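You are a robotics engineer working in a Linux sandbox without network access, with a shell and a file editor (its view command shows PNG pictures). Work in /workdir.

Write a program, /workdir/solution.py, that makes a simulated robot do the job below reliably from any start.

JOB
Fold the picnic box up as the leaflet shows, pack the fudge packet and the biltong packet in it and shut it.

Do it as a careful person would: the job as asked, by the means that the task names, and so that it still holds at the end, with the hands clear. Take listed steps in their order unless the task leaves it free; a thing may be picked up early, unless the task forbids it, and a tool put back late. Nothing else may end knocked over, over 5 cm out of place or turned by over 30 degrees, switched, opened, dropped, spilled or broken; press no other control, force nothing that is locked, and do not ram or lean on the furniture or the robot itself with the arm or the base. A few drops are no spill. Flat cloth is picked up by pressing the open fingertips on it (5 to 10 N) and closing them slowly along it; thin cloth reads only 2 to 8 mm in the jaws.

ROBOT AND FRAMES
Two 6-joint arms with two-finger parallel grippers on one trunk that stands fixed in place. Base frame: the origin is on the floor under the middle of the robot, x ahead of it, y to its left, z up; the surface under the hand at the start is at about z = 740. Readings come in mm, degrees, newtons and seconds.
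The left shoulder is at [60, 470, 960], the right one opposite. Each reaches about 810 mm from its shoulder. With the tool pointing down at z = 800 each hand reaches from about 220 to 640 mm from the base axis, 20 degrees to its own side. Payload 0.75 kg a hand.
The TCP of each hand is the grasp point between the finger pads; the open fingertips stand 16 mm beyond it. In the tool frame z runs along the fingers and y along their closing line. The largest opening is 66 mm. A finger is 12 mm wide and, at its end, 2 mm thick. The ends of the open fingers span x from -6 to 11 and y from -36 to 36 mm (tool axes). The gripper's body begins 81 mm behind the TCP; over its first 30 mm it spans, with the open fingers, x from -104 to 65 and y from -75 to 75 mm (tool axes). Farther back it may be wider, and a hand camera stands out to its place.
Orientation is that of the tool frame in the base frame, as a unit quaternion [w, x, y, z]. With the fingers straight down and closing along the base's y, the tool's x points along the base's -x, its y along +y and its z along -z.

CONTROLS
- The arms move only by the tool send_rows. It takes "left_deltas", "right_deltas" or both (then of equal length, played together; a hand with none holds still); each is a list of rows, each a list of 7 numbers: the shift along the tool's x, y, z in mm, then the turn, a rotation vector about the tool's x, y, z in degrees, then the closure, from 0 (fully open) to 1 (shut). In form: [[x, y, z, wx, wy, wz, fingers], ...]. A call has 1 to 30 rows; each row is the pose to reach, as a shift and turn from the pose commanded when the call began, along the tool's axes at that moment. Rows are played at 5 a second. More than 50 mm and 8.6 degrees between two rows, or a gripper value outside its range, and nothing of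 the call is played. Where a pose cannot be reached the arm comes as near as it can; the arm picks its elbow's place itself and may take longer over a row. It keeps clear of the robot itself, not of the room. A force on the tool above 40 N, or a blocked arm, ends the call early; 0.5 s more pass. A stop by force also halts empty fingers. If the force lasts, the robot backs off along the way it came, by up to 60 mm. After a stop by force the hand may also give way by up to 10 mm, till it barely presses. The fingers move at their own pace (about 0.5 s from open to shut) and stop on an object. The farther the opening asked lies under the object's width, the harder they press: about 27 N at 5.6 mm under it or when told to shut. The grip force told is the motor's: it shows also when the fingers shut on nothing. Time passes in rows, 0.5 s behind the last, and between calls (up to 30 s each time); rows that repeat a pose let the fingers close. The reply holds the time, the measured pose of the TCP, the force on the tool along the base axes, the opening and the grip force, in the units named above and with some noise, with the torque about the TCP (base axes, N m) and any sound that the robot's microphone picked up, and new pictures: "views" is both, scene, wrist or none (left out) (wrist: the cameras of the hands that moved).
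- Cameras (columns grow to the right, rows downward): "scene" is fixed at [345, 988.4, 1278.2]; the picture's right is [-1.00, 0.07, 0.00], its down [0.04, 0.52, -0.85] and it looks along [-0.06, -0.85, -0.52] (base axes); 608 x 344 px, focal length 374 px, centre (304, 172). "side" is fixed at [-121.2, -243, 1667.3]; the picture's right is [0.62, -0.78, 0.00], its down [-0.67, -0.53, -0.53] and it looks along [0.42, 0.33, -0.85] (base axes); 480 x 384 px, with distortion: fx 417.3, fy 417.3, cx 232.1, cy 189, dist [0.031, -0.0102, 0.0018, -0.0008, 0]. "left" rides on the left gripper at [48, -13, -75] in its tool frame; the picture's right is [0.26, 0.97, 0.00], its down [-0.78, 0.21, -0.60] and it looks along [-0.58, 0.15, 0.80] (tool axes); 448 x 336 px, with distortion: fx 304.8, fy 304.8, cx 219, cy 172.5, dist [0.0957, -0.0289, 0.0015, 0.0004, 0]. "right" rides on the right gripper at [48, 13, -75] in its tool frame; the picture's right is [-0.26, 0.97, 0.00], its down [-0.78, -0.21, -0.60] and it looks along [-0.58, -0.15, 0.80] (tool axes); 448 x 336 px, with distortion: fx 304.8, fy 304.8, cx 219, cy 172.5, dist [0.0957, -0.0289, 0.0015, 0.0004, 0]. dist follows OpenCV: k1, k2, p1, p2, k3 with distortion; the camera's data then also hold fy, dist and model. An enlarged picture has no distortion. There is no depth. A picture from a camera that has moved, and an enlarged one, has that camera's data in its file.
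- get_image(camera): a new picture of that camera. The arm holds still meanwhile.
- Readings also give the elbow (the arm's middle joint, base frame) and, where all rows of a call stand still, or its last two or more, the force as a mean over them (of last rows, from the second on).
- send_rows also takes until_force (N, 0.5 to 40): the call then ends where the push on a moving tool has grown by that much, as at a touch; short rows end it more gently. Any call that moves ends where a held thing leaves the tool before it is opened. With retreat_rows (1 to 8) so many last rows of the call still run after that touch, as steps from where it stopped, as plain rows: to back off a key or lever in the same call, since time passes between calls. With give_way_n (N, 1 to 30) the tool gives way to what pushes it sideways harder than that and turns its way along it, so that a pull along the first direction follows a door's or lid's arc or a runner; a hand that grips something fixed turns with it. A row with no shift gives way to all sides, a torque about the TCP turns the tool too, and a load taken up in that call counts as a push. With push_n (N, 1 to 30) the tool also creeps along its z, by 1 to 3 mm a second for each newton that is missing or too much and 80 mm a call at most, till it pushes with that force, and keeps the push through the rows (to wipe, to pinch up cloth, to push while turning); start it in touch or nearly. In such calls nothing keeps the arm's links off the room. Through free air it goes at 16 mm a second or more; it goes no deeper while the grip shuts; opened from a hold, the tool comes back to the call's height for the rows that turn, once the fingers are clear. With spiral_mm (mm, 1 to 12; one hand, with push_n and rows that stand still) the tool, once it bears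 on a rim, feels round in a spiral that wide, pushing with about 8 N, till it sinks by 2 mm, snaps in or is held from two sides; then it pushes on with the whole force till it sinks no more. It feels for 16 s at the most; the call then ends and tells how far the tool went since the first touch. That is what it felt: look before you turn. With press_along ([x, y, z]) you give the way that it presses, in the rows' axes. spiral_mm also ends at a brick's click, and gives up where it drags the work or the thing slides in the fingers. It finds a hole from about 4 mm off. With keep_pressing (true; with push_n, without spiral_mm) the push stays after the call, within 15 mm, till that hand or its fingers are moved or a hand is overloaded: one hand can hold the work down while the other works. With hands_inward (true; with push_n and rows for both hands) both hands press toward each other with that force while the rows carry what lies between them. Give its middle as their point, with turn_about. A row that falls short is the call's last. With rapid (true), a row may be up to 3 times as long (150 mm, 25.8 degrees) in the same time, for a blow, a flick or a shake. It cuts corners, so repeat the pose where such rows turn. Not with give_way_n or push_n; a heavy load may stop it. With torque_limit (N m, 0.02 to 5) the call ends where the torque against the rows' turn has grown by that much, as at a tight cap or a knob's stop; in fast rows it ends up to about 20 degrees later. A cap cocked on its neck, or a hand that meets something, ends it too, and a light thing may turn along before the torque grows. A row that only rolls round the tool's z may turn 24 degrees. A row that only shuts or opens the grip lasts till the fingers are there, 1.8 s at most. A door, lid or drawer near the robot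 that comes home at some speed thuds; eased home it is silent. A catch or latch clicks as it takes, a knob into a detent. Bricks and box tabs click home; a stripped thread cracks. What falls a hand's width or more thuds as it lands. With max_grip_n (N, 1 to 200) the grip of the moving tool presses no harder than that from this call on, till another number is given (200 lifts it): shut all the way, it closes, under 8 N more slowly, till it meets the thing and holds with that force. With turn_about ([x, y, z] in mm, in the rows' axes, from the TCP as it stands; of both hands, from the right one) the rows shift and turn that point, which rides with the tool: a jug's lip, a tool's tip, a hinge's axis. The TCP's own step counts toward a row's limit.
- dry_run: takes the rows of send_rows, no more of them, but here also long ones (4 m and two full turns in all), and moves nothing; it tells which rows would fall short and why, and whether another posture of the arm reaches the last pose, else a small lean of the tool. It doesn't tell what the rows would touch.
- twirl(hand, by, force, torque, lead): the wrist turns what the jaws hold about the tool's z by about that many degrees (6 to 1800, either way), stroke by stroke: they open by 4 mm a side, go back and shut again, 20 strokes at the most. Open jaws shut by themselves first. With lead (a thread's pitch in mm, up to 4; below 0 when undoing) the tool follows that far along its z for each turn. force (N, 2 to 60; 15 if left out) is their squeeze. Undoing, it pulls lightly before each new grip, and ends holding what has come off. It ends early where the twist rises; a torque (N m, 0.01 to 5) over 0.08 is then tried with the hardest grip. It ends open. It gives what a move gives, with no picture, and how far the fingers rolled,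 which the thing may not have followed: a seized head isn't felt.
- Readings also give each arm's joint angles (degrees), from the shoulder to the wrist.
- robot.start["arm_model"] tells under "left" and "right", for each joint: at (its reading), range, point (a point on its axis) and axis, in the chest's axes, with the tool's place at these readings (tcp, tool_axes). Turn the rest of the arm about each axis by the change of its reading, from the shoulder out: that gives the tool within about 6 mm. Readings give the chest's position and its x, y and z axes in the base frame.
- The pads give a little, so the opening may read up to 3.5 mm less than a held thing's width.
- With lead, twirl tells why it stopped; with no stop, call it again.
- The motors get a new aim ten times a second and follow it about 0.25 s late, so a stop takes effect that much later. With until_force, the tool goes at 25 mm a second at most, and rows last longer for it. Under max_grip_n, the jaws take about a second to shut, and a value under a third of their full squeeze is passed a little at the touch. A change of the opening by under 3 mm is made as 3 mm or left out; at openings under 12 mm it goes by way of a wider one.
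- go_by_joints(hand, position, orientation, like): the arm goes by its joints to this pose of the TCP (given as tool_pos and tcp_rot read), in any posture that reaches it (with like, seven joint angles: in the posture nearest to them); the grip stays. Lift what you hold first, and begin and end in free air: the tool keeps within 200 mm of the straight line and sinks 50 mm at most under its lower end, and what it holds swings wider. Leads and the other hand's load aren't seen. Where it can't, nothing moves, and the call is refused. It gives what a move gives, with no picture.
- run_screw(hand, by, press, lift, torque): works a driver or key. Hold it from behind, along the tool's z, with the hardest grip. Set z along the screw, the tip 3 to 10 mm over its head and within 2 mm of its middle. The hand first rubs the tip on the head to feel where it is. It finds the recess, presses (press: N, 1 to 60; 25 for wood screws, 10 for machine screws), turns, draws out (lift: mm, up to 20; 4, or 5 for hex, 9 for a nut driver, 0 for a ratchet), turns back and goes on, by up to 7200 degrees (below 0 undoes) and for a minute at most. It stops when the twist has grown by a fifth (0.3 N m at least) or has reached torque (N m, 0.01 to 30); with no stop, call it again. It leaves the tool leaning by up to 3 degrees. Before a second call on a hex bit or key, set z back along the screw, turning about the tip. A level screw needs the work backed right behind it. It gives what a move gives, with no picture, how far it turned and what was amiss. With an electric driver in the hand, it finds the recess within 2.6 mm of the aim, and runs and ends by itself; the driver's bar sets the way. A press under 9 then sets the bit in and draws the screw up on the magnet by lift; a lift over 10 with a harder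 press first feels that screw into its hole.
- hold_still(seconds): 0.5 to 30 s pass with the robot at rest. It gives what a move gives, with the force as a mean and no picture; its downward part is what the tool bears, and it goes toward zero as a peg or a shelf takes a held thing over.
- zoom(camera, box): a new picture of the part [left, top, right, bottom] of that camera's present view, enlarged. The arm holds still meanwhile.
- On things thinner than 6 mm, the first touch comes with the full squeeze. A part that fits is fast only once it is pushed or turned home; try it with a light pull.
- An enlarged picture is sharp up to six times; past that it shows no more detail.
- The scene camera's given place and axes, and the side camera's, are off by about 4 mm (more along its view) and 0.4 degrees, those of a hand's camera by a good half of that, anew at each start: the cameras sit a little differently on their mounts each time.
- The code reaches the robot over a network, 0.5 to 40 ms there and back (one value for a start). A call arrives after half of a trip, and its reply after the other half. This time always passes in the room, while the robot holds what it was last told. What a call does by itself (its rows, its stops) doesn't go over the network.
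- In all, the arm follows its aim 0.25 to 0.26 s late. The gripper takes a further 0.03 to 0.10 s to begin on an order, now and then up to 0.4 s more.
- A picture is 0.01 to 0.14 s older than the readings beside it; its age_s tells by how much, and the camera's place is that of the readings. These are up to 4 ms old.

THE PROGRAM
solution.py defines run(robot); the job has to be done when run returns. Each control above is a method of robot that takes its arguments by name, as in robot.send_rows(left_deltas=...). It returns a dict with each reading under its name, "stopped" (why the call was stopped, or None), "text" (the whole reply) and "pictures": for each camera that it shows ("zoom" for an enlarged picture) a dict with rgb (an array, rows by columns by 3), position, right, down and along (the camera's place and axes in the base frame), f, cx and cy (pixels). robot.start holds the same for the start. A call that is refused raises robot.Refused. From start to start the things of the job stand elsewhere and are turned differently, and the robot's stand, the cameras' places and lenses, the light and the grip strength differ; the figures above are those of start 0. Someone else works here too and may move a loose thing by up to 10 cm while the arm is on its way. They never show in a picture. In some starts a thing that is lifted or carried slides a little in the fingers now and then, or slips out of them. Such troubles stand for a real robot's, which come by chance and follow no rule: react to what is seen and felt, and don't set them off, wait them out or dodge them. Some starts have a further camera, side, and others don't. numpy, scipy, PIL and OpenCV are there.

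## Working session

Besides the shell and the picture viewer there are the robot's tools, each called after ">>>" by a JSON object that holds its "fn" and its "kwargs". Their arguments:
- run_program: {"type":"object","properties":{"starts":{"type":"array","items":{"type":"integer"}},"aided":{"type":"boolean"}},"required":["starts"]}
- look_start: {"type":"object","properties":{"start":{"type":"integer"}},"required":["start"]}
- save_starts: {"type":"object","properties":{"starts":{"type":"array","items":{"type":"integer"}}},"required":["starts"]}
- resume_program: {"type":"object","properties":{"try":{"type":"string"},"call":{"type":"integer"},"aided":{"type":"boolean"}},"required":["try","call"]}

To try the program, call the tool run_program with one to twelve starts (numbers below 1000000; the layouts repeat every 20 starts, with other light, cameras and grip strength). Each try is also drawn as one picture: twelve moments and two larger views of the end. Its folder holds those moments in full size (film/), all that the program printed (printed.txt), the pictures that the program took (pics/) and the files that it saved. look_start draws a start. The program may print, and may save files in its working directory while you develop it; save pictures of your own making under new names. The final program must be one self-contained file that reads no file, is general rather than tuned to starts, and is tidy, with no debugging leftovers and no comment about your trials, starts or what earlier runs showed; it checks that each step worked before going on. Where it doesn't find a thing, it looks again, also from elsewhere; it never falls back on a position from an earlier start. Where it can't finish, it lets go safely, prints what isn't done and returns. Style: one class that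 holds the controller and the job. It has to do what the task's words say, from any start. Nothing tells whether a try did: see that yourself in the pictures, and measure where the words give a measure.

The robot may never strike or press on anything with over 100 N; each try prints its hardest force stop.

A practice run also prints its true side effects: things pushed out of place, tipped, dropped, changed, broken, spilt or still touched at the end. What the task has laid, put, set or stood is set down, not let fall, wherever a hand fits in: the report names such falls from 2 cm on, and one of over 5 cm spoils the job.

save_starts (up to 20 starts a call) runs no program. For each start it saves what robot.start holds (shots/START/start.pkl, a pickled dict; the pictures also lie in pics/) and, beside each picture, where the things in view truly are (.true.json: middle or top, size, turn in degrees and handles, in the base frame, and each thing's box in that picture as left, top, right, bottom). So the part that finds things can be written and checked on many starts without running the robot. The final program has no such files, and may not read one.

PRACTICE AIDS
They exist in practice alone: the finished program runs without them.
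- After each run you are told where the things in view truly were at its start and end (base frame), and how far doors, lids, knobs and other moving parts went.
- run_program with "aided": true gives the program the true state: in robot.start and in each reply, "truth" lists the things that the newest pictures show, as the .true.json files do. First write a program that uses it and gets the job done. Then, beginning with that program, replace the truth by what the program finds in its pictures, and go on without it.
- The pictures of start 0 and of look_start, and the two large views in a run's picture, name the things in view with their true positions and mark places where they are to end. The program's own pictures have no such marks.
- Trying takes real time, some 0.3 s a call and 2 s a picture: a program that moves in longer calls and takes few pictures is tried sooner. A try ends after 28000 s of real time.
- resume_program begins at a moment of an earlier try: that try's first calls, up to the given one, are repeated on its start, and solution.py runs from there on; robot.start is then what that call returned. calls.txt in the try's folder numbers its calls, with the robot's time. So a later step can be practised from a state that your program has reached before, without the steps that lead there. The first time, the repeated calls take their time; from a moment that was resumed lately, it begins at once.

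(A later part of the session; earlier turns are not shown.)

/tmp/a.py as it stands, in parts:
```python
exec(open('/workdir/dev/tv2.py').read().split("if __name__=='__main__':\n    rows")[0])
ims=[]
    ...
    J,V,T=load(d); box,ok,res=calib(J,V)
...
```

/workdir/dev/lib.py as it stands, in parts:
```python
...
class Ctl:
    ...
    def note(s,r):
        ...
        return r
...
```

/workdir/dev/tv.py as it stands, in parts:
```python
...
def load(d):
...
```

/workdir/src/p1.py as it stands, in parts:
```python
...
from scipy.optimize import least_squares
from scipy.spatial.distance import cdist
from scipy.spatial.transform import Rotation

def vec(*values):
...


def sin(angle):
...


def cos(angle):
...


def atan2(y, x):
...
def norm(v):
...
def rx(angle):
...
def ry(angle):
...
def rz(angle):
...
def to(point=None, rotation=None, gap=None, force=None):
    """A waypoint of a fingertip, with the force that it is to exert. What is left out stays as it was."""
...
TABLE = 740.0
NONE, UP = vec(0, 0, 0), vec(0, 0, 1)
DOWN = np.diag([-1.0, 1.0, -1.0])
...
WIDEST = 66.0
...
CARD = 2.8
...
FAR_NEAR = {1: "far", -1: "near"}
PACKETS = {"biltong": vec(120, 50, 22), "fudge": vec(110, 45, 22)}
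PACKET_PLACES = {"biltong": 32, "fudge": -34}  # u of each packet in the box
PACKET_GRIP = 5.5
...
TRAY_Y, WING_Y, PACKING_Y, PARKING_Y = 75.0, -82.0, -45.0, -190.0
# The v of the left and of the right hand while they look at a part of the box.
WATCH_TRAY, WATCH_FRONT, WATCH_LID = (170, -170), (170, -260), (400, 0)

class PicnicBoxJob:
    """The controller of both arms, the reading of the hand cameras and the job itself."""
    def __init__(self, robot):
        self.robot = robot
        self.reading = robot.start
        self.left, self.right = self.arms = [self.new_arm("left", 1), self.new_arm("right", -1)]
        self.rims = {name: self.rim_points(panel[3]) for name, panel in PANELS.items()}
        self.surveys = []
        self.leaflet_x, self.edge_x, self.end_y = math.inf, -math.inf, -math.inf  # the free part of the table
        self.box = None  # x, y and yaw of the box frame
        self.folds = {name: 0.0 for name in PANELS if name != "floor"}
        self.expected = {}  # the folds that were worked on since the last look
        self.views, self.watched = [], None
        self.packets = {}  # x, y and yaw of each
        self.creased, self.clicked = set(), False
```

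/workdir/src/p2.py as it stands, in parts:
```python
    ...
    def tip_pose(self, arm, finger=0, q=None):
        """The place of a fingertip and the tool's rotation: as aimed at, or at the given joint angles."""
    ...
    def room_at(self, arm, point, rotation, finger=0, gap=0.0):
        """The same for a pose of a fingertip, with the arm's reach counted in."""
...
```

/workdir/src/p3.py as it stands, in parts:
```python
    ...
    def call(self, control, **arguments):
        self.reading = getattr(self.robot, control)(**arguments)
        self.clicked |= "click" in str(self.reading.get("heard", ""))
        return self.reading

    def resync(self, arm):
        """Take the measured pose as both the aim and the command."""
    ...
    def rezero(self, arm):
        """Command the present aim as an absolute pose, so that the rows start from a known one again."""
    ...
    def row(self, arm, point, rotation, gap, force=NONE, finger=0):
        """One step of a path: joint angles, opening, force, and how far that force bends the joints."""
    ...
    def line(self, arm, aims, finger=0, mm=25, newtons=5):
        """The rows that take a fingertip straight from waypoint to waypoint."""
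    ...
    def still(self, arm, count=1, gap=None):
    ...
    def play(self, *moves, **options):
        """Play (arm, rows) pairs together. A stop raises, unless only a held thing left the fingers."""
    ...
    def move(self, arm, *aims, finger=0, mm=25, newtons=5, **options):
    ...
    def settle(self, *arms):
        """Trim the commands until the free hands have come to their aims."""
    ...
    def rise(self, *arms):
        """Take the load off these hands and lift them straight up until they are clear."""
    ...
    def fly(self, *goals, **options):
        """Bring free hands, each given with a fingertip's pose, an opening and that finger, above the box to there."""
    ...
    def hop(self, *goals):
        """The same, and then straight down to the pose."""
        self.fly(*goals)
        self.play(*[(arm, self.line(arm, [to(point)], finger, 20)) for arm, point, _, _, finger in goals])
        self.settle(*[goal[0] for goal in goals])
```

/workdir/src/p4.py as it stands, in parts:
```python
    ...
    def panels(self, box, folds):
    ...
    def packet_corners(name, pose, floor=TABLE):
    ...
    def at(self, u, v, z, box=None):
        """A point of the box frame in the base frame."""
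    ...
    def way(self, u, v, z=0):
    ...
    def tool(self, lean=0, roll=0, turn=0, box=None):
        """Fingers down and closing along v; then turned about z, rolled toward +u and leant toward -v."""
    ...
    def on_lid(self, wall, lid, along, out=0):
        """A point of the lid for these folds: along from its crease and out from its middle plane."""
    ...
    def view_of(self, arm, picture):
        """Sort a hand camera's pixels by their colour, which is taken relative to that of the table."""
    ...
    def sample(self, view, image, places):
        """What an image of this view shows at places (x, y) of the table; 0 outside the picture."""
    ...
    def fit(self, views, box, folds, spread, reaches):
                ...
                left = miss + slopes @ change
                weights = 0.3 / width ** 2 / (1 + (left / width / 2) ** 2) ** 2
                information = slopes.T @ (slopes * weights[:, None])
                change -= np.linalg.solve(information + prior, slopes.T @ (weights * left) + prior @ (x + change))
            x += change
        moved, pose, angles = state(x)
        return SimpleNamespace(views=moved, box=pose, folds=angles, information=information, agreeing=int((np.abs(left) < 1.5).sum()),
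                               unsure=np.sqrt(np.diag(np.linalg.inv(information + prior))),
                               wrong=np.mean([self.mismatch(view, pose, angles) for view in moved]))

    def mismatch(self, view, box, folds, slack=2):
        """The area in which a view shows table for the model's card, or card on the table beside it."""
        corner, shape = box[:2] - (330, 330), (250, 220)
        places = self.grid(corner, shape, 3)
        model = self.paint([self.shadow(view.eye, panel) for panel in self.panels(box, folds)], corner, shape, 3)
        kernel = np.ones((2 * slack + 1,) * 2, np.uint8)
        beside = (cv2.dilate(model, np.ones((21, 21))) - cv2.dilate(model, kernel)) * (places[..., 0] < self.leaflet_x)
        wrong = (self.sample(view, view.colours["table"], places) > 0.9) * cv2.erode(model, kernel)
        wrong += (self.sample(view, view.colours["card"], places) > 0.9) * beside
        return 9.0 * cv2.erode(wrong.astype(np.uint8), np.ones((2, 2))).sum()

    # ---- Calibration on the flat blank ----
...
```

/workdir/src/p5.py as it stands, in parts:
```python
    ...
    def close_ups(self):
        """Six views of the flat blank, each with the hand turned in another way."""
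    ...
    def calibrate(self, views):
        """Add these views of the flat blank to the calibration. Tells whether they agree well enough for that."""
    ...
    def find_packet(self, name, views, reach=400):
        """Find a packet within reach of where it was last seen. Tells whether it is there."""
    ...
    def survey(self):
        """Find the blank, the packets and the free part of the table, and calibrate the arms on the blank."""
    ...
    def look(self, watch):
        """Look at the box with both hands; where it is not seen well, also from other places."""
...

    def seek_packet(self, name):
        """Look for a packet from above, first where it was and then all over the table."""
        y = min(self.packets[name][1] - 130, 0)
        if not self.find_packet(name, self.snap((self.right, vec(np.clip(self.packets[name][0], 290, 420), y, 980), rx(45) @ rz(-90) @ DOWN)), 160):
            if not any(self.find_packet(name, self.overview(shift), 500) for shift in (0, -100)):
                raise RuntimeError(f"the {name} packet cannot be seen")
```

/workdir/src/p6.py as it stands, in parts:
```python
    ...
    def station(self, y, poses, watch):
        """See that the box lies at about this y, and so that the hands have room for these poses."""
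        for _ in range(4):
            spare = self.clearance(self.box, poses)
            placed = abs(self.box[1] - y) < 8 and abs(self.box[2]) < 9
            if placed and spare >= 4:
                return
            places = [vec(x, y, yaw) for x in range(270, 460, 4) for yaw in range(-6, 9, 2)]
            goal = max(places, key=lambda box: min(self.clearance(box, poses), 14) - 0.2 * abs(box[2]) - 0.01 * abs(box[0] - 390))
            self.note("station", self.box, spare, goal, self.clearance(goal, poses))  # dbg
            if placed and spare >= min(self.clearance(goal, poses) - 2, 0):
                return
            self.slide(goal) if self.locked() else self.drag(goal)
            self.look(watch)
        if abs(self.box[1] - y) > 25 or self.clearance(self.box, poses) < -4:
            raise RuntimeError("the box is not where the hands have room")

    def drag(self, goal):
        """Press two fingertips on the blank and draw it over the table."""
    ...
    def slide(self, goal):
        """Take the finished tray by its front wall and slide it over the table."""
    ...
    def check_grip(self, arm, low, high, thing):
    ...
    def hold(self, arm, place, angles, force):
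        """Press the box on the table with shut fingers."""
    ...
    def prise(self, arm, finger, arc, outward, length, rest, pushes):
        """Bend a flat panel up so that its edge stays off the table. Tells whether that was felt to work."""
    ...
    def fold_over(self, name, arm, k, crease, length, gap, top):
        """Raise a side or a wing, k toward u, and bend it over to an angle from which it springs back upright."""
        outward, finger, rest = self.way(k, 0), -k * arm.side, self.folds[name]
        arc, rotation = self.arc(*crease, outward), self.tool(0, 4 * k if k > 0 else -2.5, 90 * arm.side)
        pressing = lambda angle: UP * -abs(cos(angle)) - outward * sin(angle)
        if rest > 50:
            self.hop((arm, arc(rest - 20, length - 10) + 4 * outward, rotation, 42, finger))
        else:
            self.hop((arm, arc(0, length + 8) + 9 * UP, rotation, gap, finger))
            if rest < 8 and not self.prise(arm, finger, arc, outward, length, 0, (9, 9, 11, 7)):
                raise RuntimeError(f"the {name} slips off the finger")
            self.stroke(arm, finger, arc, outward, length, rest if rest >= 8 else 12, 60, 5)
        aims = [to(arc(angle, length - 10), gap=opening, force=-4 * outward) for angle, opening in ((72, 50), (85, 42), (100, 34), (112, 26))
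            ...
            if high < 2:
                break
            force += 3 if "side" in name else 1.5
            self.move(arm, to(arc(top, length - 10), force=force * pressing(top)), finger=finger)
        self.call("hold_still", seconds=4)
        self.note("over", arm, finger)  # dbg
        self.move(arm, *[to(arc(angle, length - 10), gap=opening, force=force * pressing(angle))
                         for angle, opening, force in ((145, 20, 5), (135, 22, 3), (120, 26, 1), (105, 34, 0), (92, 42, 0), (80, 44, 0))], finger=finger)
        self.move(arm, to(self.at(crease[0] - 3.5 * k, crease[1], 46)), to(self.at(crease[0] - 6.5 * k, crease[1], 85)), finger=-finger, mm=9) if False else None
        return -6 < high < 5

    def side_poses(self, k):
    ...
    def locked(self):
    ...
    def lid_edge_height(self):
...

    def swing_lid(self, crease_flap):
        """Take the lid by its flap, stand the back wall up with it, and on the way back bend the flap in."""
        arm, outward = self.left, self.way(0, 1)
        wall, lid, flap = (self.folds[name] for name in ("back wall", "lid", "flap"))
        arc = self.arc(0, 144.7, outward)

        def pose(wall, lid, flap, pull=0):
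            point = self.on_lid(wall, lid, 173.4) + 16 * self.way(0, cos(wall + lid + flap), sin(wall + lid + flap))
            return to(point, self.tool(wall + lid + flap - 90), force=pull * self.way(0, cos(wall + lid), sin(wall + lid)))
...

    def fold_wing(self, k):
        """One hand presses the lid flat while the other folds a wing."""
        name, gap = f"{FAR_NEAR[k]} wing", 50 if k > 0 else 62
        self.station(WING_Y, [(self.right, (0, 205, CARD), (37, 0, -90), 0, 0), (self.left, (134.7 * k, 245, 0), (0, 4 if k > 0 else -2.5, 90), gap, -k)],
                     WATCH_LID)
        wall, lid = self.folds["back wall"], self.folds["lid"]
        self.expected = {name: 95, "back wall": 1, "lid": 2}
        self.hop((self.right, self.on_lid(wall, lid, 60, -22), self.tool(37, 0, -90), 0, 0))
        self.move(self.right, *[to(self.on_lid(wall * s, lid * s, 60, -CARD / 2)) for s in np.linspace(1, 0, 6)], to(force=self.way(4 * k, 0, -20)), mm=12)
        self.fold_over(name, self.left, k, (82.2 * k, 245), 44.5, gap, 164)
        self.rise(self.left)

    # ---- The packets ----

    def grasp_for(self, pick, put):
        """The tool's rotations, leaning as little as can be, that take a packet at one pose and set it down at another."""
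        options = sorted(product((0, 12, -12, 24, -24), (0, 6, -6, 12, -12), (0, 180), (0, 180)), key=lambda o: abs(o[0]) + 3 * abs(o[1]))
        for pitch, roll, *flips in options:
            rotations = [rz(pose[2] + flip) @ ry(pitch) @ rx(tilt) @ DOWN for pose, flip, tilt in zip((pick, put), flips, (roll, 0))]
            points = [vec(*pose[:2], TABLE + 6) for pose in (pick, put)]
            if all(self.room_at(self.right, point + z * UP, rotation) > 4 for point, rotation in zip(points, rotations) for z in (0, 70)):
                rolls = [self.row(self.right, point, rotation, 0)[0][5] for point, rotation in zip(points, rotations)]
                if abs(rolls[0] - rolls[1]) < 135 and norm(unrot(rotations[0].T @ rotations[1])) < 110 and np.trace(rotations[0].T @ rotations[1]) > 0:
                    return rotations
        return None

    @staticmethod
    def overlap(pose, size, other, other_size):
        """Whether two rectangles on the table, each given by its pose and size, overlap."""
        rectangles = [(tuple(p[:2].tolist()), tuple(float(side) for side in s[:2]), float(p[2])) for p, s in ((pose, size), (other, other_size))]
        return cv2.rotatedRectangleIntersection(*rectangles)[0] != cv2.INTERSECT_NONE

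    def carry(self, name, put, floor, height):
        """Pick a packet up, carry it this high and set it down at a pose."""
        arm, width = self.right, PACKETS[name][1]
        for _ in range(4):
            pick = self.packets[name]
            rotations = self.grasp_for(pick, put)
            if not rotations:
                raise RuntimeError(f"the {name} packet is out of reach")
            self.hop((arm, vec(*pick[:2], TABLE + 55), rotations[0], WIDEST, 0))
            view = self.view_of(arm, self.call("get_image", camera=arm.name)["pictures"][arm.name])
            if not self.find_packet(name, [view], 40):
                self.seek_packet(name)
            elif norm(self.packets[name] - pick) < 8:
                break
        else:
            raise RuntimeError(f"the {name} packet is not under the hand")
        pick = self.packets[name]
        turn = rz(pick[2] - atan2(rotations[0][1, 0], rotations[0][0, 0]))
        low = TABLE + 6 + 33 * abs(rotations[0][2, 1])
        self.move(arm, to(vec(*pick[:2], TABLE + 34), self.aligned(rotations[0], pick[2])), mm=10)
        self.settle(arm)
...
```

```bash
cd /workdir; python3 - <<'E'
import re
p=open('src/p6.py').read()
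p=p[:p.index('    # ---- The packets ----')]
def rep(a,b):
    global p
    assert p.count(a)==1,(p.count(a),a); p=p.replace(a,b)
rep('''            self.slide(goal) if self.locked() else self.drag(goal)
''','''            (self.slide if self.locked() else self.drag)(goal)
''')
rep('''pressing = lambda angle: UP * -abs(cos(angle)) - outward * sin(angle)''','''pressing = lambda angle: UP * cos(angle) - outward * sin(angle)''')
rep('''        self.move(arm, to(self.at(crease[0] - 3.5 * k, crease[1], 46)), to(self.at(crease[0] - 6.5 * k, crease[1], 85)), finger=-finger, mm=9) if False else None
''','''        if "side" in name:
            self.move(arm, *[to(self.at(u * k, crease[1], z)) for u, z in ((88, 44), (80, 48), (80, 85))], finger=-finger, mm=9)
''')
i,j=p.index('    def swing_lid'),p.index('    def fold_wing')
p=p[:i]+'''    def grip_flap(self):
        """Take the lid by its flap: from above if that stands up, else by getting a finger under it. Tells the flap's angle."""
        arm, outward, arc = self.left, self.way(0, 1), self.arc(0, 144.7, self.way(0, 1))
        wall, lid, flap = (self.folds[name] for name in ("back wall", "lid", "flap"))
        if flap > 30:
            point, rotation = self.flap_pose(wall, lid, flap)[:2]
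            self.hop((arm, point - 45 * rotation[:, 2], rotation, 36, 0))
            self.move(arm, to(point), mm=10)
            self.play((arm, self.still(arm, 4, 0)))
        else:
            rest = 1.24 * wall + lid + 0.2 * flap
            self.hop((arm, arc(0, 225) + 9 * UP, self.tool(-15), 50, 1))
            if rest < 2:
                if not self.prise(arm, 1, arc, outward, 216.8, 0, (4, 5)):
                    raise RuntimeError("the lid slips off the finger")
                rest = 5
            self.move(arm, to(arc(0, 229) + 3 * UP, self.tool(-28)), to(arc(0, 217 - 98 * sin(min(rest, 12))) + 2 * UP, force=-1.5 * outward),
                      finger=1, mm=8)
            self.move(arm, *[to(arc(angle, radius), self.tool(lean), force=NONE) for angle, radius, lean in (
                (8, 208, -35), (14, 204, -42), (24, 198, -48), (36, 190, -52)) if angle > min(rest, 30)], finger=1, mm=14)
            self.move(arm, *[to(arc(36, 190), gap=gap) for gap in (38, 26, 14, 4, 0, 0, 0)], finger=1)
        self.note("flap gripped", arm, 0)  # dbg
        self.check_grip(arm, 1, 8, "the flap")
        return flap if flap > 30 else 0

    def flap_pose(self, wall, lid, flap, pull=0):
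        """The waypoint at which the fingers, holding the flap, set these three folds."""
        slope = wall + lid + flap
        return to(self.on_lid(wall, lid, 173.4) + 16 * self.way(0, cos(slope), sin(slope)), self.tool(slope - 90),
                  force=pull * self.way(0, cos(wall + lid), sin(wall + lid)))

    def fold_back(self):
        """Stand the back wall up by pulling at the flap, and on the way down bend the flap in."""
        arm, pose, held = self.left, self.flap_pose, (self.right, (0, 58, CARD), (33, 0, 0), 0, 0)
        self.station(WING_Y if self.box[1] < 0 else TRAY_Y, [held, (arm, (0, 370, 0), (-15, 0, 0), 50, 1)], WATCH_LID)
        self.expected = {"back wall": 11, "lid": 10, "flap": 65}
        self.hold(*held[:3], -18 * UP)
        flap = self.grip_flap()
        self.move(arm, *[pose(wall, lid, share * flap, pull) for wall, lid, share, pull in (
            (0, 37, 0.8, 0), (10, 32, 0.6, 4), (25, 22, 0.4, 5), (45, 10, 0.2, 4), (70, 4, 0, 3), (90, 0, 0, 2))], mm=22)
        self.call("hold_still", seconds=1)
        self.note("back up", arm, 0)  # dbg
        self.move(arm, pose(60, 5, 35), pose(35, 8, 75), pose(12, 5, 105), pose(8, 4, 130))
        self.call("hold_still", seconds=2)
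        self.note("flap", arm, 0)  # dbg
        self.check_grip(arm, 1, 10, "the flap")
        self.move(arm, pose(20, 6, 95), pose(33, 10, 66))
        self.play((arm, self.still(arm, 2, 33)))
        point, rotation = self.tip_pose(arm)
        self.move(arm, to(point - 55 * rotation[:, 2]))
        self.creased.add("back wall")

'''+p[j:]
p+='''    def raise_lid(self):
        """Swing the lid up and over until it stands ajar, while the other hand backs the front wall."""
        arm, wall, lid = self.left, self.folds["back wall"], self.folds["lid"]
        self.hop((self.right, self.at(0, -108, 30), self.tool(45), 0, 0))
        self.move(self.right, to(self.at(0, -95, 30)), mm=6)
        edge = self.on_lid(wall, lid, 173.4, CARD / 2)
        path = [(max(angle, wall), max(bend, lid), along, lean) for angle, bend, along, lean in (
            (28, 12, 150, -60), (45, 10, 130, -70), (62, 12, 95, -70), (76, 14, 60, -66), (84, 16, 46, -62)) if angle > min(wall, 80)]
        if wall + lid < 40:
            drop = min(45, edge[2] - TABLE - 3)
            self.hop((arm, edge + self.way(0, 30, -drop), self.tool(-42), 0, 0))
            self.move(arm, to(edge + self.way(0, -0.42 * drop, -drop)), mm=10)
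            path.insert(0, (wall, lid, 169 - 0.42 * drop, -48))
        else:
            point = self.on_lid(wall, lid, path[0][2], 4)
            self.hop((arm, point + self.way(0, 30 + max(0, (edge - point) @ self.way(0, 1))), self.tool(path[0][3]), 0, 0))
            self.move(arm, to(point), mm=12)
        self.move(arm, *[to(self.on_lid(angle, bend, along, 2.5), self.tool(lean)) for angle, bend, along, lean in path], mm=20)
        self.note("lid up", arm, 0)  # dbg
        self.move(arm, *[to(self.on_lid(angle, np.clip(lid, bend, 62), 44, 2), self.tool(lean), gap, self.way(0, -push))
                         for angle, bend, gap, lean, push in (
            (86, 18, 14, -60, 1), (88, 20, 28, -60, 1), (89, 23, 42, -60, 1.5), (90, 26, 54, -60, 1.5), (90, 30, 63, -59, 2),
            (91, 35, 63, -59, 2), (91, 40, 63, -59, 2), (91, 45, 63, -59, 2), (91, 50, 62, -56, 2), (91, 55, 62, -53, 2),
            (91, 59, 61, -51, 2), (91, 62, 61, -49, 2), (91, 62, 61, -49, 0))], finger=-1)
        self.note("ajar", arm, -1)  # dbg

    def tuck_flap(self):
        """One finger lowers the lid while the other bends the flap back and leads it in behind the front wall."""
        arm = self.right
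        lid = lambda angle, along=132: self.on_lid(90, angle, along, CARD / 2)
        flap = lambda angle, bend, along: (self.on_lid(90, angle, 173.4) + along * self.way(0, -sin(angle + bend), cos(angle + bend))
                                           + CARD / 2 * self.way(0, cos(angle + bend), sin(angle + bend)))

        def span(pairs, force=NONE):
            aims = [(back, (back - front) @ self.way(0, 1), (back - front)[2]) for back, front in pairs]
            self.move(arm, *[to(back, self.tool(atan2(up, ahead)), min(WIDEST, math.hypot(up, ahead)), force) for back, ahead, up in aims], finger=1)

        self.move(arm, to(self.at(0, -135, 34)), to(self.at(0, -145, 110), self.tool(30)))
        self.move(arm, to(self.at(0, -58, 190), self.tool(5), WIDEST), to(lid(44, 142), self.tool(-5)), finger=1)
        span([(lid(angle, 142), flap(angle, 40, 31)) for angle in (48, 52, 55, 58, 60, 61, 61)])
        self.note("on lid", arm, 1)  # dbg
        self.move(self.left, to(force=self.way(0, -2)))
        span([(lid(first, along), flap(second, bend, reach)) for first, along, second, bend, reach in (
            (61, 142, 61, 48, 31), (61, 142, 61.5, 58, 31), (61, 141, 62, 68, 31), (61, 140, 62.5, 78, 31), (61.5, 138, 63, 88, 31),
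            (62, 136, 64, 98, 32), (62.5, 134, 65, 107, 33), (63, 132, 66, 115, 34), (64, 132, 67, 123, 35), (65, 132, 68, 127, 35))])
        self.note("flap bent", arm, 1)  # dbg
        span([(lid(angle), self.at(0, v, z)) for angle, v, z in ((68, -60, 79), (72, -62, 72), (75, -64, 66), (77, -66, 63), (79, -69, 62), (81, -73, 61))])
        self.note("flap in", arm, 1)  # dbg
        self.move(self.left, to(force=NONE))
        span([(lid(angle), self.at(0, v, z)) for angle, v, z in ((82, -80, 63), (83, -88, 64), (84, -96, 64), (86, -103, 63), (88, -104, 60))])
        span([(lid(90), lid(90, 196))] * 3, -3 * UP)
        self.note("lid pressed", arm, 1)  # dbg

    def shut_lid(self):
        self.station(PACKING_Y, [(self.right, (0, -95, 30), (45, 0, 0), 0, 0), (self.left, (0, 340, 20), (-42, 0, 0), 0, 0)], WATCH_BOX)
        self.expected = {"back wall": 90, "lid": 92, "flap": 88}
        self.raise_lid()
        self.tuck_flap()
        point = self.tip_pose(self.left)[0]
        self.move(self.left, to(point + self.way(0, 40, 40)), to(point + self.way(0, 80, 120)))

'''
open('src/p6.py','w').write(p)

open('src/p7.py','w').write('''    # ---- The packets ----

    def grasp_for(self, pick, put):
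        """The tool's rotations, leaning as little as can be, that take a packet at one pose and set it down at another."""
        points = [vec(*pose[:2], TABLE + 6) for pose in (pick, put)]
        for pitch, roll in sorted(product((0, 12, -12, 24, -24), (0, 6, -6, 12, -12, 18, -18)), key=lambda o: abs(o[0]) + 3 * abs(o[1])):
            options = []
            for point, pose, tilt in zip(points, (pick, put), (roll, 0)):
                rotations = [rz(pose[2] + flip) @ ry(pitch) @ rx(tilt) @ DOWN for flip in (0, 180)]
                options.append([(self.row(self.right, point, rotation, 0)[0][5], rotation) for rotation in rotations
                                if all(self.room_at(self.right, point + z * UP, rotation) > 4 for z in (0, 70))])
            for (first, taking), (last, setting) in sorted(product(*options), key=lambda pair: abs(pair[0][0] - pair[1][0])):
                if abs(first - last) < 170 and np.trace(taking.T @ setting) > -0.7:
                    return taking, setting
        return None

    @staticmethod
    def overlap(pose, size, other, other_size):
        """Whether two rectangles on the table, each given by its pose and size, overlap."""
        rectangles = [(tuple(p[:2].tolist()), tuple(float(side) for side in s[:2]), float(p[2])) for p, s in ((pose, size), (other, other_size))]
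        return cv2.rotatedRectangleIntersection(*rectangles)[0] != cv2.INTERSECT_NONE

    def crowds(self, name, pose, other):
        """Whether the other packet, at that pose, leaves the fingers no room round this one."""
        other_size = next(size for key, size in PACKETS.items() if key != name)
        return self.overlap(pose, (PACKETS[name][0] + 16, 96), other, other_size)

    def carry(self, name, put, floor, height):
        """Pick a packet up, carry it this high and set it down at a pose, on a floor this high."""
        arm, width = self.right, PACKETS[name][1]
        for _ in range(4):
            aimed = self.packets[name]
            rotations = self.grasp_for(aimed, put)
            if not rotations:
                raise RuntimeError(f"the {name} packet is out of reach")
            self.hop((arm, vec(*aimed[:2], TABLE + 60), rotations[0], WIDEST, 0))
            view = self.view_of(arm, self.call("get_image", camera=arm.name)["pictures"][arm.name])
            if not self.find_packet(name, [view], 40):
                self.seek_packet(name)
            elif norm(self.packets[name] - aimed) < 8:
                break
        else:
            raise RuntimeError(f"the {name} packet is not under the hand")
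        pick, low = self.packets[name], TABLE + 6 + 30 * abs(rotations[0][2, 1])
        self.move(arm, to(vec(*pick[:2], low + 28), rz(pick[2] - aimed[2]) @ rotations[0]), mm=10)
        self.settle(arm)
        self.move(arm, to(vec(*pick[:2], low)), mm=8)
        self.play((arm, self.still(arm, 8, 0)), max_grip_n=PACKET_GRIP)
        self.note("gripped", arm, 0)  # dbg
        self.landing = low
        for aim in (to(vec(*pick[:2], low + height), force=UP), to(vec(*put[:2], low + height), rotations[1])):
            self.check_grip(arm, width - 6, width + 12, f"the {name} packet")
            self.move(arm, aim, mm=15)
        self.settle(arm)
        self.check_grip(arm, width - 6, width + 6, f"the {name} packet")
        self.note("carried", arm, 0)  # dbg
        self.move(arm, to(vec(*put[:2], low + floor + 6)), to(vec(*put[:2], low + floor - 1), force=NONE), mm=8)
        self.note("set down", arm, 0)  # dbg
        self.packets[name], self.landing = put, None
        self.play((arm, self.still(arm, 3, width + 10)))
        self.move(arm, to(vec(*put[:2], TABLE + 90)), mm=15, max_grip_n=200)

    def in_the_way(self):
        return [name for name, pose in self.packets.items() if self.packet_corners(name, pose)[0][:, 1].max() > PARKING_Y]

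    def parking_spots(self, name, other):
        """The free places for a packet beyond the box's working area, the nearest first."""
        blank = cv2.minAreaRect(((np.vstack(self.panels(self.box, self.folds)) - self.at(0, 0, 0)) @ rz(self.box[2]))[:, :2].astype(np.float32))
        blank_pose = vec(*self.at(*blank[0], 0)[:2], self.box[2] + blank[2])
        spots = []
        for x, y, yaw in product(range(280, 520, 10), range(0, 160, 8), (0, 90)):
            half = np.abs(rz(yaw) @ PACKETS[name]) / 2
            spot = vec(x, PARKING_Y - half[1] - 5 - y, yaw)
            if (self.edge_x + 8 < x - half[0] and x + half[0] < self.leaflet_x - 15 and spot[1] - half[1] > self.end_y + 2
                    and not self.crowds(name, spot, other) and not self.overlap(spot, PACKETS[name] + 16, blank_pose, blank[1])):
                spots.append(spot)
        return sorted(spots, key=lambda spot: norm(spot[:2] - self.packets[name][:2]) + 4 * max(0, 12 - (PARKING_Y - spot[1] - PACKETS[name][1] / 2))
                      + 40 * abs(sin(spot[2] - self.packets[name][2])))

    def park(self):
        """Move one packet out of the box's working area, so that the other can still follow."""
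        blocking, packed = self.in_the_way(), vec(390, PACKING_Y, 90)
        for name in blocking:
            other = next(key for key in PACKETS if key != name)
            for spot in self.parking_spots(name, self.packets[other])[:60]:
                if ((other not in blocking or len(self.parking_spots(other, spot)) > 1)
                        and self.grasp_for(self.packets[name], spot) and self.grasp_for(spot, packed)):
                    return self.carry(name, spot, 0, 30)
        raise RuntimeError("there is no room to put a packet aside")

    def place_for(self, name):
        return vec(*self.at(PACKET_PLACES[name], 0, 0)[:2], self.box[2] + 90)

    def packed(self, name):
        """Whether a packet lies in the box, clear of the walls and of the place of one that is still to come."""
        corners = (self.packet_corners(name, self.packets[name])[0] - self.at(0, 0, 0)) @ rz(self.box[2])
        waiting = list(PACKETS)[list(PACKETS).index(name) + 1:]
        return (np.abs(corners[:, :2]) < 74).all() and not any(self.crowds(key, self.place_for(key), self.packets[name]) for key in waiting)

    def pack(self, name):
        self.look(WATCH_BOX)
        self.station(PACKING_Y, [(self.right, (u, 0, 9), (12, 0, -90), 0, 0) for u in PACKET_PLACES.values()], WATCH_BOX)
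        self.carry(name, self.place_for(name), CARD, 68)

    # ---- The job ----

    def back_off(self):
        """Set down what is carried, let go and lift both hands clear."""
        for arm in self.arms:
            self.resync(arm)
            arm.gap = self.reading[arm.name + "_finger_gap"]
            point, rotation = self.tip_pose(arm)
            if arm is self.right and self.landing and arm.gap > 35:
                self.move(arm, to(vec(*point[:2], self.landing + CARD), gap=0), mm=6)
                arm.gap = self.reading[arm.name + "_finger_gap"]
            elif arm is self.right and self.landing:
                self.packets.update({name: vec(*point[:2], pose[2]) for name, pose in self.packets.items() if False})
            self.play((arm, self.still(arm, 2, min(WIDEST, arm.gap + 14))))
            self.move(arm, to(self.tip_pose(arm)[0] - 30 * rotation[:, 2]), mm=10, max_grip_n=200)
        self.landing = None
        self.rise(*self.arms)

    def achieve(self, look, done, attempt, tries=4):
        """Look, and make attempts at a step for as long as it is not seen to be done."""
        trouble = "it does not stay as it should"
        for remaining in range(tries, -1, -1):
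            look()
            if done():
                return
            try:
                if remaining:
                    attempt()
            except RuntimeError as error:
                self.note("trouble", str(error))  # dbg
                trouble = str(error)
                self.back_off()
        raise RuntimeError(trouble)

    def steps(self):
        """The steps of the job, in the leaflet's order: a name, how to look, whether it is done, one attempt, and how many."""
        tray, front, lid, box = (partial(self.look, watch) for watch in (WATCH_TRAY, WATCH_FRONT, WATCH_LID, WATCH_BOX))
        folded = lambda name, angle: lambda: self.folds[name] > angle
        creased = lambda name, angle: lambda: name in self.creased and self.folds[name] > angle
        clear = "clear the working area", lambda: [self.seek_packet(name) for name in PACKETS], lambda: not self.in_the_way(), self.park, 6
        return [
            clear,
            ("bring the blank into reach", tray, lambda: len(self.surveys) > 1, self.recalibrate, 3),
            ("raise the far side", tray, folded("far side", 65), partial(self.fold_side, 1, 148), 5),
            *[(f"fold the {FAR_NEAR[k]} side", tray, creased(f"{FAR_NEAR[k]} side", 80), partial(self.fold_side, k, 162), 5) for k in (-1, 1)],
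            *[(f"fold the {FAR_NEAR[k]} {name} ear", tray, creased(f"{FAR_NEAR[k]} {name} ear", 80), partial(self.fold_ear, k, end), 3)
              for k in (1, -1) for name, end in (("front", -1), ("back", 1))],
            clear,
            ("roll the front wall over the ears", front, self.locked, self.fold_front, 12),
            ("fold the back wall and the flap", lid, creased("back wall", -5), self.fold_back, 5),
            clear,
            *[(f"fold the {FAR_NEAR[k]} wing", lid, folded(f"{FAR_NEAR[k]} wing", 90), partial(self.fold_wing, k), 5) for k in (1, -1)],
            ("lift the lid off the table", lid, lambda: self.lid_edge_height() > 25, self.fold_back, 3),
            *[(f"pack the {name} packet", partial(self.seek_packet, name), partial(self.packed, name), partial(self.pack, name), 5) for name in PACKETS],
            ("shut the lid", box, lambda: self.folds["back wall"] + self.folds["lid"] > 174, self.shut_lid, 4),
        ]

    def recalibrate(self):
        """Draw the blank to where it is folded, and calibrate once more there."""
        self.station(TRAY_Y, self.side_poses(1), WATCH_TRAY)
        if not self.calibrate(self.close_ups()):
            raise RuntimeError("the pictures of the blank do not agree")

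    def run(self):
        steps = self.steps()
        try:
            for arm in self.arms:
                self.rezero(arm)
            self.survey()
            while steps:
                self.note("step", steps[0][0])  # dbg
                self.achieve(*steps[0][1:])
                del steps[0]
            print("The box is folded, packed and shut.")
        except RuntimeError as error:
            self.note("gave up", str(error))  # dbg
            print(f"Stopped: {error}. Not done: {', '.join(dict.fromkeys(step[0] for step in steps))}.")
            try:
                self.back_off()
            except RuntimeError as error:
                print(f"The hands could not be lifted clear: {error}")


def run(robot):
    PicnicBoxJob(robot).run()
''')

p=open('src/p1.py').read()
rep('WATCH_TRAY, WATCH_FRONT, WATCH_LID = (170, -170), (170, -260), (400, 0)','WATCH_TRAY, WATCH_FRONT, WATCH_LID, WATCH_BOX = (170, -170), (170, -260), (400, 0), (300, -170)')
rep('''        self.creased, self.clicked = set(), False
''','''        self.landing = None  # while a packet is carried: the fingertips' height at which it stands on the table
        self.creased, self.clicked = set(), False
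''')
rep('from scipy.spatial.distance import cdist\n','')
open('src/p1.py','w').write(p)
p=open('src/p3.py').read()
rep('''        self.reading = getattr(self.robot, control)(**arguments)
''','''        try:
            self.reading = getattr(self.robot, control)(**arguments)
        except self.robot.Refused as refusal:
            raise RuntimeError(str(refusal)) from None
''')
rep('''        """The same, and then straight down to the pose."""
        self.fly(*goals)
        self.play(*[(arm, self.line(arm, [to(point)], finger, 20)) for arm, point, _, _, finger in goals])
''','''        """The same, and then straight down to the pose. The first approach after a look checks that the box has stayed."""
        options = {"views": "wrist"} if self.watched else {}
        self.fly(*goals, **options)
        self.check_box()
        self.play(*[(arm, self.line(arm, [to(point)], finger, 20)) for arm, point, _, _, finger in goals], **options)
        self.check_box()
''')
open('src/p3.py','w').write(p)
p=open('src/p4.py').read()
rep('''    def mismatch(self, view, box, folds, slack=2):
        """The area in which a view shows table for the model's card, or card on the table beside it."""
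''','''    def mismatch(self, view, box, folds, slack=2):
        """The areas in which a view shows table for the model's card, and card on the table beside it."""
''')
rep('''        wrong = (self.sample(view, view.colours["table"], places) > 0.9) * cv2.erode(model, kernel)
        wrong += (self.sample(view, view.colours["card"], places) > 0.9) * beside
        return 9.0 * cv2.erode(wrong.astype(np.uint8), np.ones((2, 2))).sum()
''','''        return [9.0 * cv2.erode((self.sample(view, view.colours[colour], places) > 0.9) * mask, np.ones((2, 2))).sum()
                for colour, mask in (("table", cv2.erode(model, kernel)), ("card", beside))]
''')
rep('''wrong=np.mean([self.mismatch(view, pose, angles) for view in moved]))''','''wrong=np.mean([sum(self.mismatch(view, pose, angles)) for view in moved]))''')
open('src/p4.py','w').write(p)
p=open('src/p5.py').read()
rep('''    def seek_packet(self, name):''','''    def check_box(self):
        """Raise if the pictures of the last reading show the table where the box should be."""
        for arm in self.arms:
            if arm.name in self.reading.get("pictures", {}):
                missing = self.mismatch(self.view_of(arm, self.reading["pictures"][arm.name]), self.box, self.folds, 4)[0]
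                self.note("missing", missing)  # dbg
                if missing > 600:
                    self.expected = {}
                    raise RuntimeError("the box has been moved")

    def seek_packet(self, name):''')
open('src/p5.py','w').write(p)
p=open('src/p7.py').read()
rep('''            elif arm is self.right and self.landing:
                self.packets.update({name: vec(*point[:2], pose[2]) for name, pose in self.packets.items() if False})
''','')
open('src/p7.py','w').write(p)
E
cat src/p[1-7].py > /tmp/a.py; python3 -m py_compile /tmp/a.py; python3 -m pyflakes /tmp/a.py 2>&1 | head
```

```text
python3.13: No module named pyflakes
```

```bash
cd /workdir; df -h . | tail -1; du -sh runs; ls -la runs/050_start0/pics | head -30; cat runs/050_start0/calls.txt | head -12; ls runs/048_start12/pics | head; python3 - <<'E'
import pickle,numpy as np,cv2
L=pickle.load(open('runs/050_start0/log.pkl','rb'))
im=[r['pictures'][h]['rgb'] for r in L[1:7] for h in ('left','right') if h in r.get('pictures',{})]
cv2.imwrite('dev/m.png',cv2.resize(np.vstack([np.hstack(im[i:i+4]) for i in (0,4,8)]),None,fx=.7,fy=.7)[...,::-1])
E
```

```text
/dev/vda        252G  2.6G   79G   4% /
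1.1G	runs
total 3312
drwxr-xr-x 2 agent agent   4096 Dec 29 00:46 .
drwxr-xr-x 4 agent agent   4096 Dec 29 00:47 ..
-rw-r--r-- 1 agent agent    271 Jan  1  1970 000_left.json
-rw-r--r-- 1 agent agent 209190 Jan  1  1970 000_left.png
-rw-r--r-- 1 agent agent    276 Jan  1  1970 000_right.json
-rw-r--r-- 1 agent agent 177074 Jan  1  1970 000_right.png
-rw-r--r-- 1 agent agent    194 Jan  1  1970 000_scene.json
-rw-r--r-- 1 agent agent 345199 Jan  1  1970 000_scene.png
-rw-r--r-- 1 agent agent    276 Jan  1  1970 000_side.json
-rw-r--r-- 1 agent agent 306358 Jan  1  1970 000_side.png
-rw-r--r-- 1 agent agent    271 Jan  1  1970 001_left.json
-rw-r--r-- 1 agent agent 199570 Jan  1  1970 001_left.png
-rw-r--r-- 1 agent agent    277 Jan  1  1970 001_right.json
-rw-r--r-- 1 agent agent 189423 Jan  1  1970 001_right.png
-rw-r--r-- 1 agent agent    275 Jan  1  1970 002_left.json
-rw-r--r-- 1 agent agent 191061 Jan  1  1970 002_left.png
-rw-r--r-- 1 agent agent    278 Jan  1  1970 002_right.json
-rw-r--r-- 1 agent agent 180871 Jan  1  1970 002_right.png
-rw-r--r-- 1 agent agent    276 Jan  1  1970 006_left.json
-rw-r--r-- 1 agent agent 211664 Jan  1  1970 006_left.png
-rw-r--r-- 1 agent agent    272 Jan  1  1970 006_right.json
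-rw-r--r-- 1 agent agent 181366 Jan  1  1970 006_right.png
-rw-r--r-- 1 agent agent    276 Jan  1  1970 009_left.json
-rw-r--r-- 1 agent agent 179789 Jan  1  1970 009_left.png
-rw-r--r-- 1 agent agent    276 Jan  1  1970 009_right.json
-rw-r--r-- 1 agent agent 169789 Jan  1  1970 009_right.png
-rw-r--r-- 1 agent agent    275 Jan  1  1970 010_left.json
-rw-r--r-- 1 agent agent 195366 Jan  1  1970 010_left.png
-rw-r--r-- 1 agent agent    271 Jan  1  1970 010_right.json
1 2.0 s send_rows
2 6.0 s send_rows
3 12.6 s send_rows
4 13.6 s send_rows
5 20.2 s send_rows
6 20.9 s send_rows
7 25.1 s send_rows
8 29.1 s send_rows
9 32.7 s send_rows
10 32.7 s dry_run
11 32.7 s dry_run
12 32.8 s dry_run
416_zoom.json
416_zoom.png
421_zoom.json
421_zoom.png
428_zoom.json
428_zoom.png
431_zoom.json
431_zoom.png
438_zoom.json
438_zoom.pngTraceback (most recent call last):
  File "<stdin>", line 4, in <module>
    return _nx.concatenate(arrs, 1, dtype=dtype, casting=casting)
           ~~~~~~~~~~~~~~~^^^^^^^^^^^^^^^^^^^^^^^^^^^^^^^^^^^^^^^
ValueError: need at least one array to concatenate
```

View /workdir/dev/m.png

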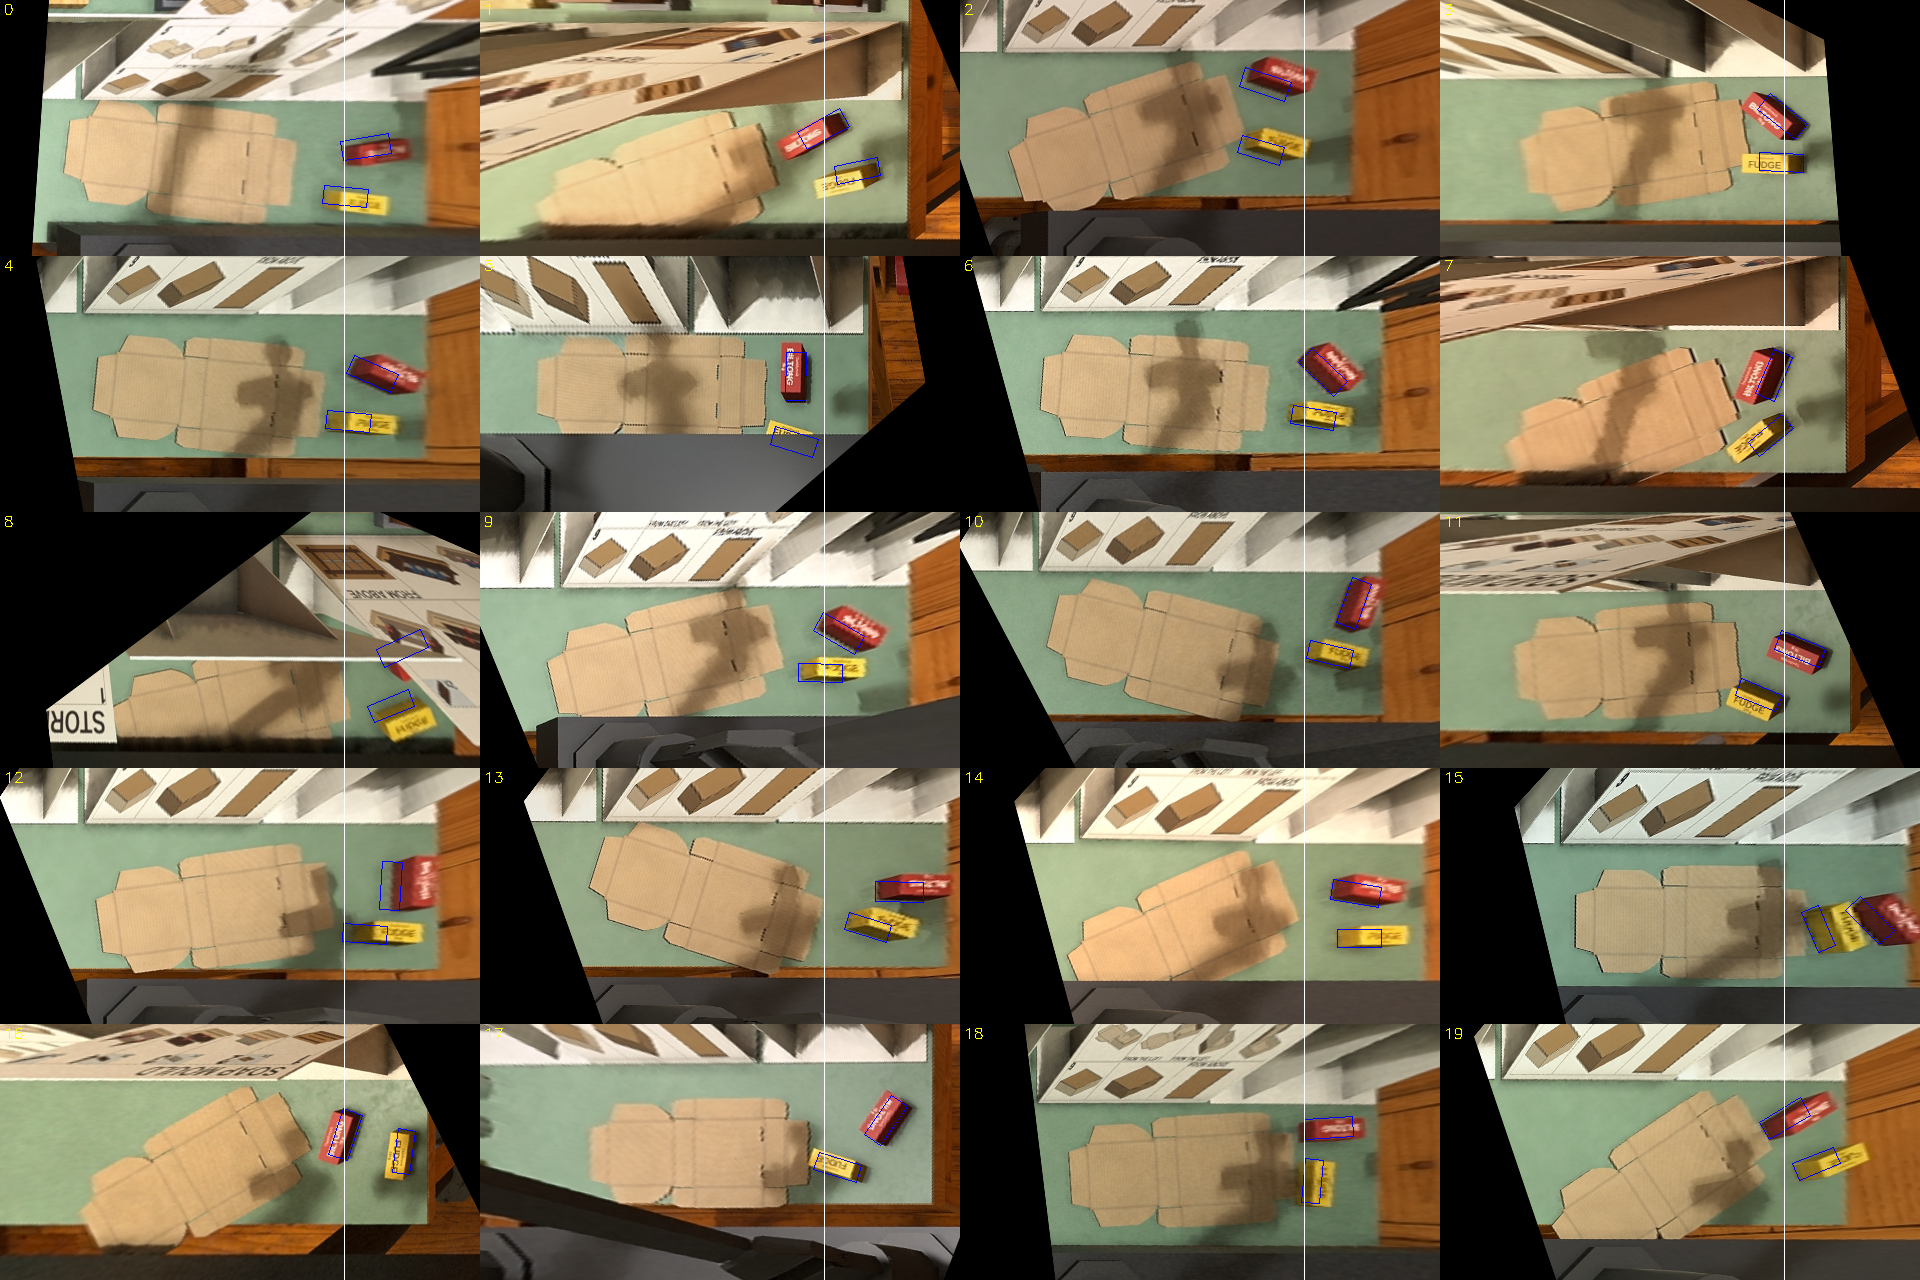

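```bash
cd /workdir; for r in runs/0[34]*; do echo $r $(ls $r/pics/*.png | wc -l) $(grep -c zoom $r/calls.txt) $(du -sm $r/log.pkl | cut -f1); done | tail -24; python3 - <<'E'
import pickle,numpy as np
L=pickle.load(open('runs/050_start0/log.pkl','rb'))
for h in ('left','right'):
    im=[r['pictures'][h]['rgb'] for r in L if h in r.get('pictures',{})]
    print(h,len(im))
exec(open('dev/lib.py').read())
E
grep -n "^H\b\|^H=\|^SH\|^SG\|^LIM\|def fk\|def ik" dev/*.py | head; cat dev/kin.py | head -40
```

```text
runs/030_start12 14 10 9
runs/031_start12 9 12 6
runs/032_start12 18 21 12
runs/033_start12 12 27 6
runs/034_start12 11 26 7
runs/035_start12 11 26 7
runs/036_start12 9 24 6
runs/037_start12 15 30 10
runs/038_start12 10 25 7
runs/039_start12 3 18 2
runs/040_start12 16 31 10
runs/041_start12 22 37 14
runs/042_start12 12 8 8
runs/043_start12 33 40 21
runs/044_start12 20 47 13
runs/045_start12 1 47 1
runs/046_start12 27 73 17
runs/047_start12 18 85 11
runs/048_start12 17 84 11
runs/049_start0 18 0 9
runs/049_start15 18 0 9
runs/049_start19 18 0 9
runs/049_start2 18 0 9
left 7
right 7
dev/arm.py:12:    def fk(s,q): p,R=fk(s.h,q+s.dq); return p+s.sh,R
dev/arm.py:13:    def ik(s,p,R):
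dev/kin.py:1:SH={'left':A(60,470,960),'right':A(60,-470,960)}
dev/kin.py:2:SG={'left':A(-1,1,1,-1,1,-1),'right':A(1,1,1,1,1,1)}
dev/kin.py:5:def fk(h,q,full=False):
dev/kin.py:14:def ik(h,p,R):
dev/kin.py:25:LIM=np.array([[-175,175],[-104,70],[2,178],[-175,175],[-105,126],[-175,175]],float)
dev/lib.py:4:H=('left','right')
SH={'left':A(60,470,960),'right':A(60,-470,960)}
SG={'left':A(-1,1,1,-1,1,-1),'right':A(1,1,1,1,1,1)}
UP=A(60,0,300); FORE=300.; HAND=200.
def joints_of(r,h): return np.array(r[h+'_joint angles'],float)[[0,1,3,4,5,6]]*SG[h]
def fk(h,q,full=False):
    R1=Rz(q[0]); R2=R1@Ry(q[1]); e=SH[h]+R2@UP
    R3=R2@Ry(q[2]); w=e+R3@A(0,0,FORE)
    R4=R3@Rz(q[3]); R5=R4@Ry(q[4]); R6=R5@Rz(q[5])
    p=w+R6@A(0,0,HAND)
    if not full: return p,R6
    ax=[A(0,0,1),R1[:,1],R1[:,1],R3[:,2],R4[:,1],R5[:,2]]; pt=[SH[h],SH[h],e,w,w,w]
    J=np.array([np.r_[np.cross(a,p-o),a] for a,o in zip(ax,pt)]).T
    return p,R6,J,e,w
def ik(h,p,R):
    w=p-R[:,2]*HAND-SH[h]
    q0=math.degrees(math.atan2(w[1],w[0])); r=math.hypot(w[0],w[1]); d=math.hypot(r,w[2]); L=math.hypot(60,300)
    cb=(d*d-L*L-FORE*FORE)/(2*L*FORE)
    if abs(cb)>1: return None
    b=math.acos(cb); a=math.atan2(r,w[2])-math.atan2(FORE*math.sin(b),L+FORE*math.cos(b))
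    off=math.atan2(60,300); q1=math.degrees(a-off); q2=math.degrees(b+off)
    M=(Rz(q0)@Ry(q1+q2)).T@R
    q4=math.degrees(math.acos(np.clip(M[2,2],-1,1)))
    q3=math.degrees(math.atan2(M[1,2],M[0,2])); q5=math.degrees(math.atan2(M[2,1],-M[2,0]))
    return A(q0,q1,q2,q3,q4,q5)
LIM=np.array([[-175,175],[-104,70],[2,178],[-175,175],[-105,126],[-175,175]],float)
def qcmd(c,h): return ik(h,*c.cmd[h])
def jpath(c,h,qs,g=None,mm=35,deg=7):
    q0=qcmd(c,h); out=[]; g=c.g[h] if g is None else g
    for q1 in qs:
        n=1
        while True:
            P=[fk(h,q0+(q1-q0)*i/n) for i in range(n+1)]
            if all(np.linalg.norm(a[0]-b[0])<=mm and np.linalg.norm(lg(a[1].T@b[1]))<=deg for a,b in zip(P,P[1:])): break
            n+=1
        out+=[(p,R,g) for p,R in P[1:]]; q0=q1
    return out
```

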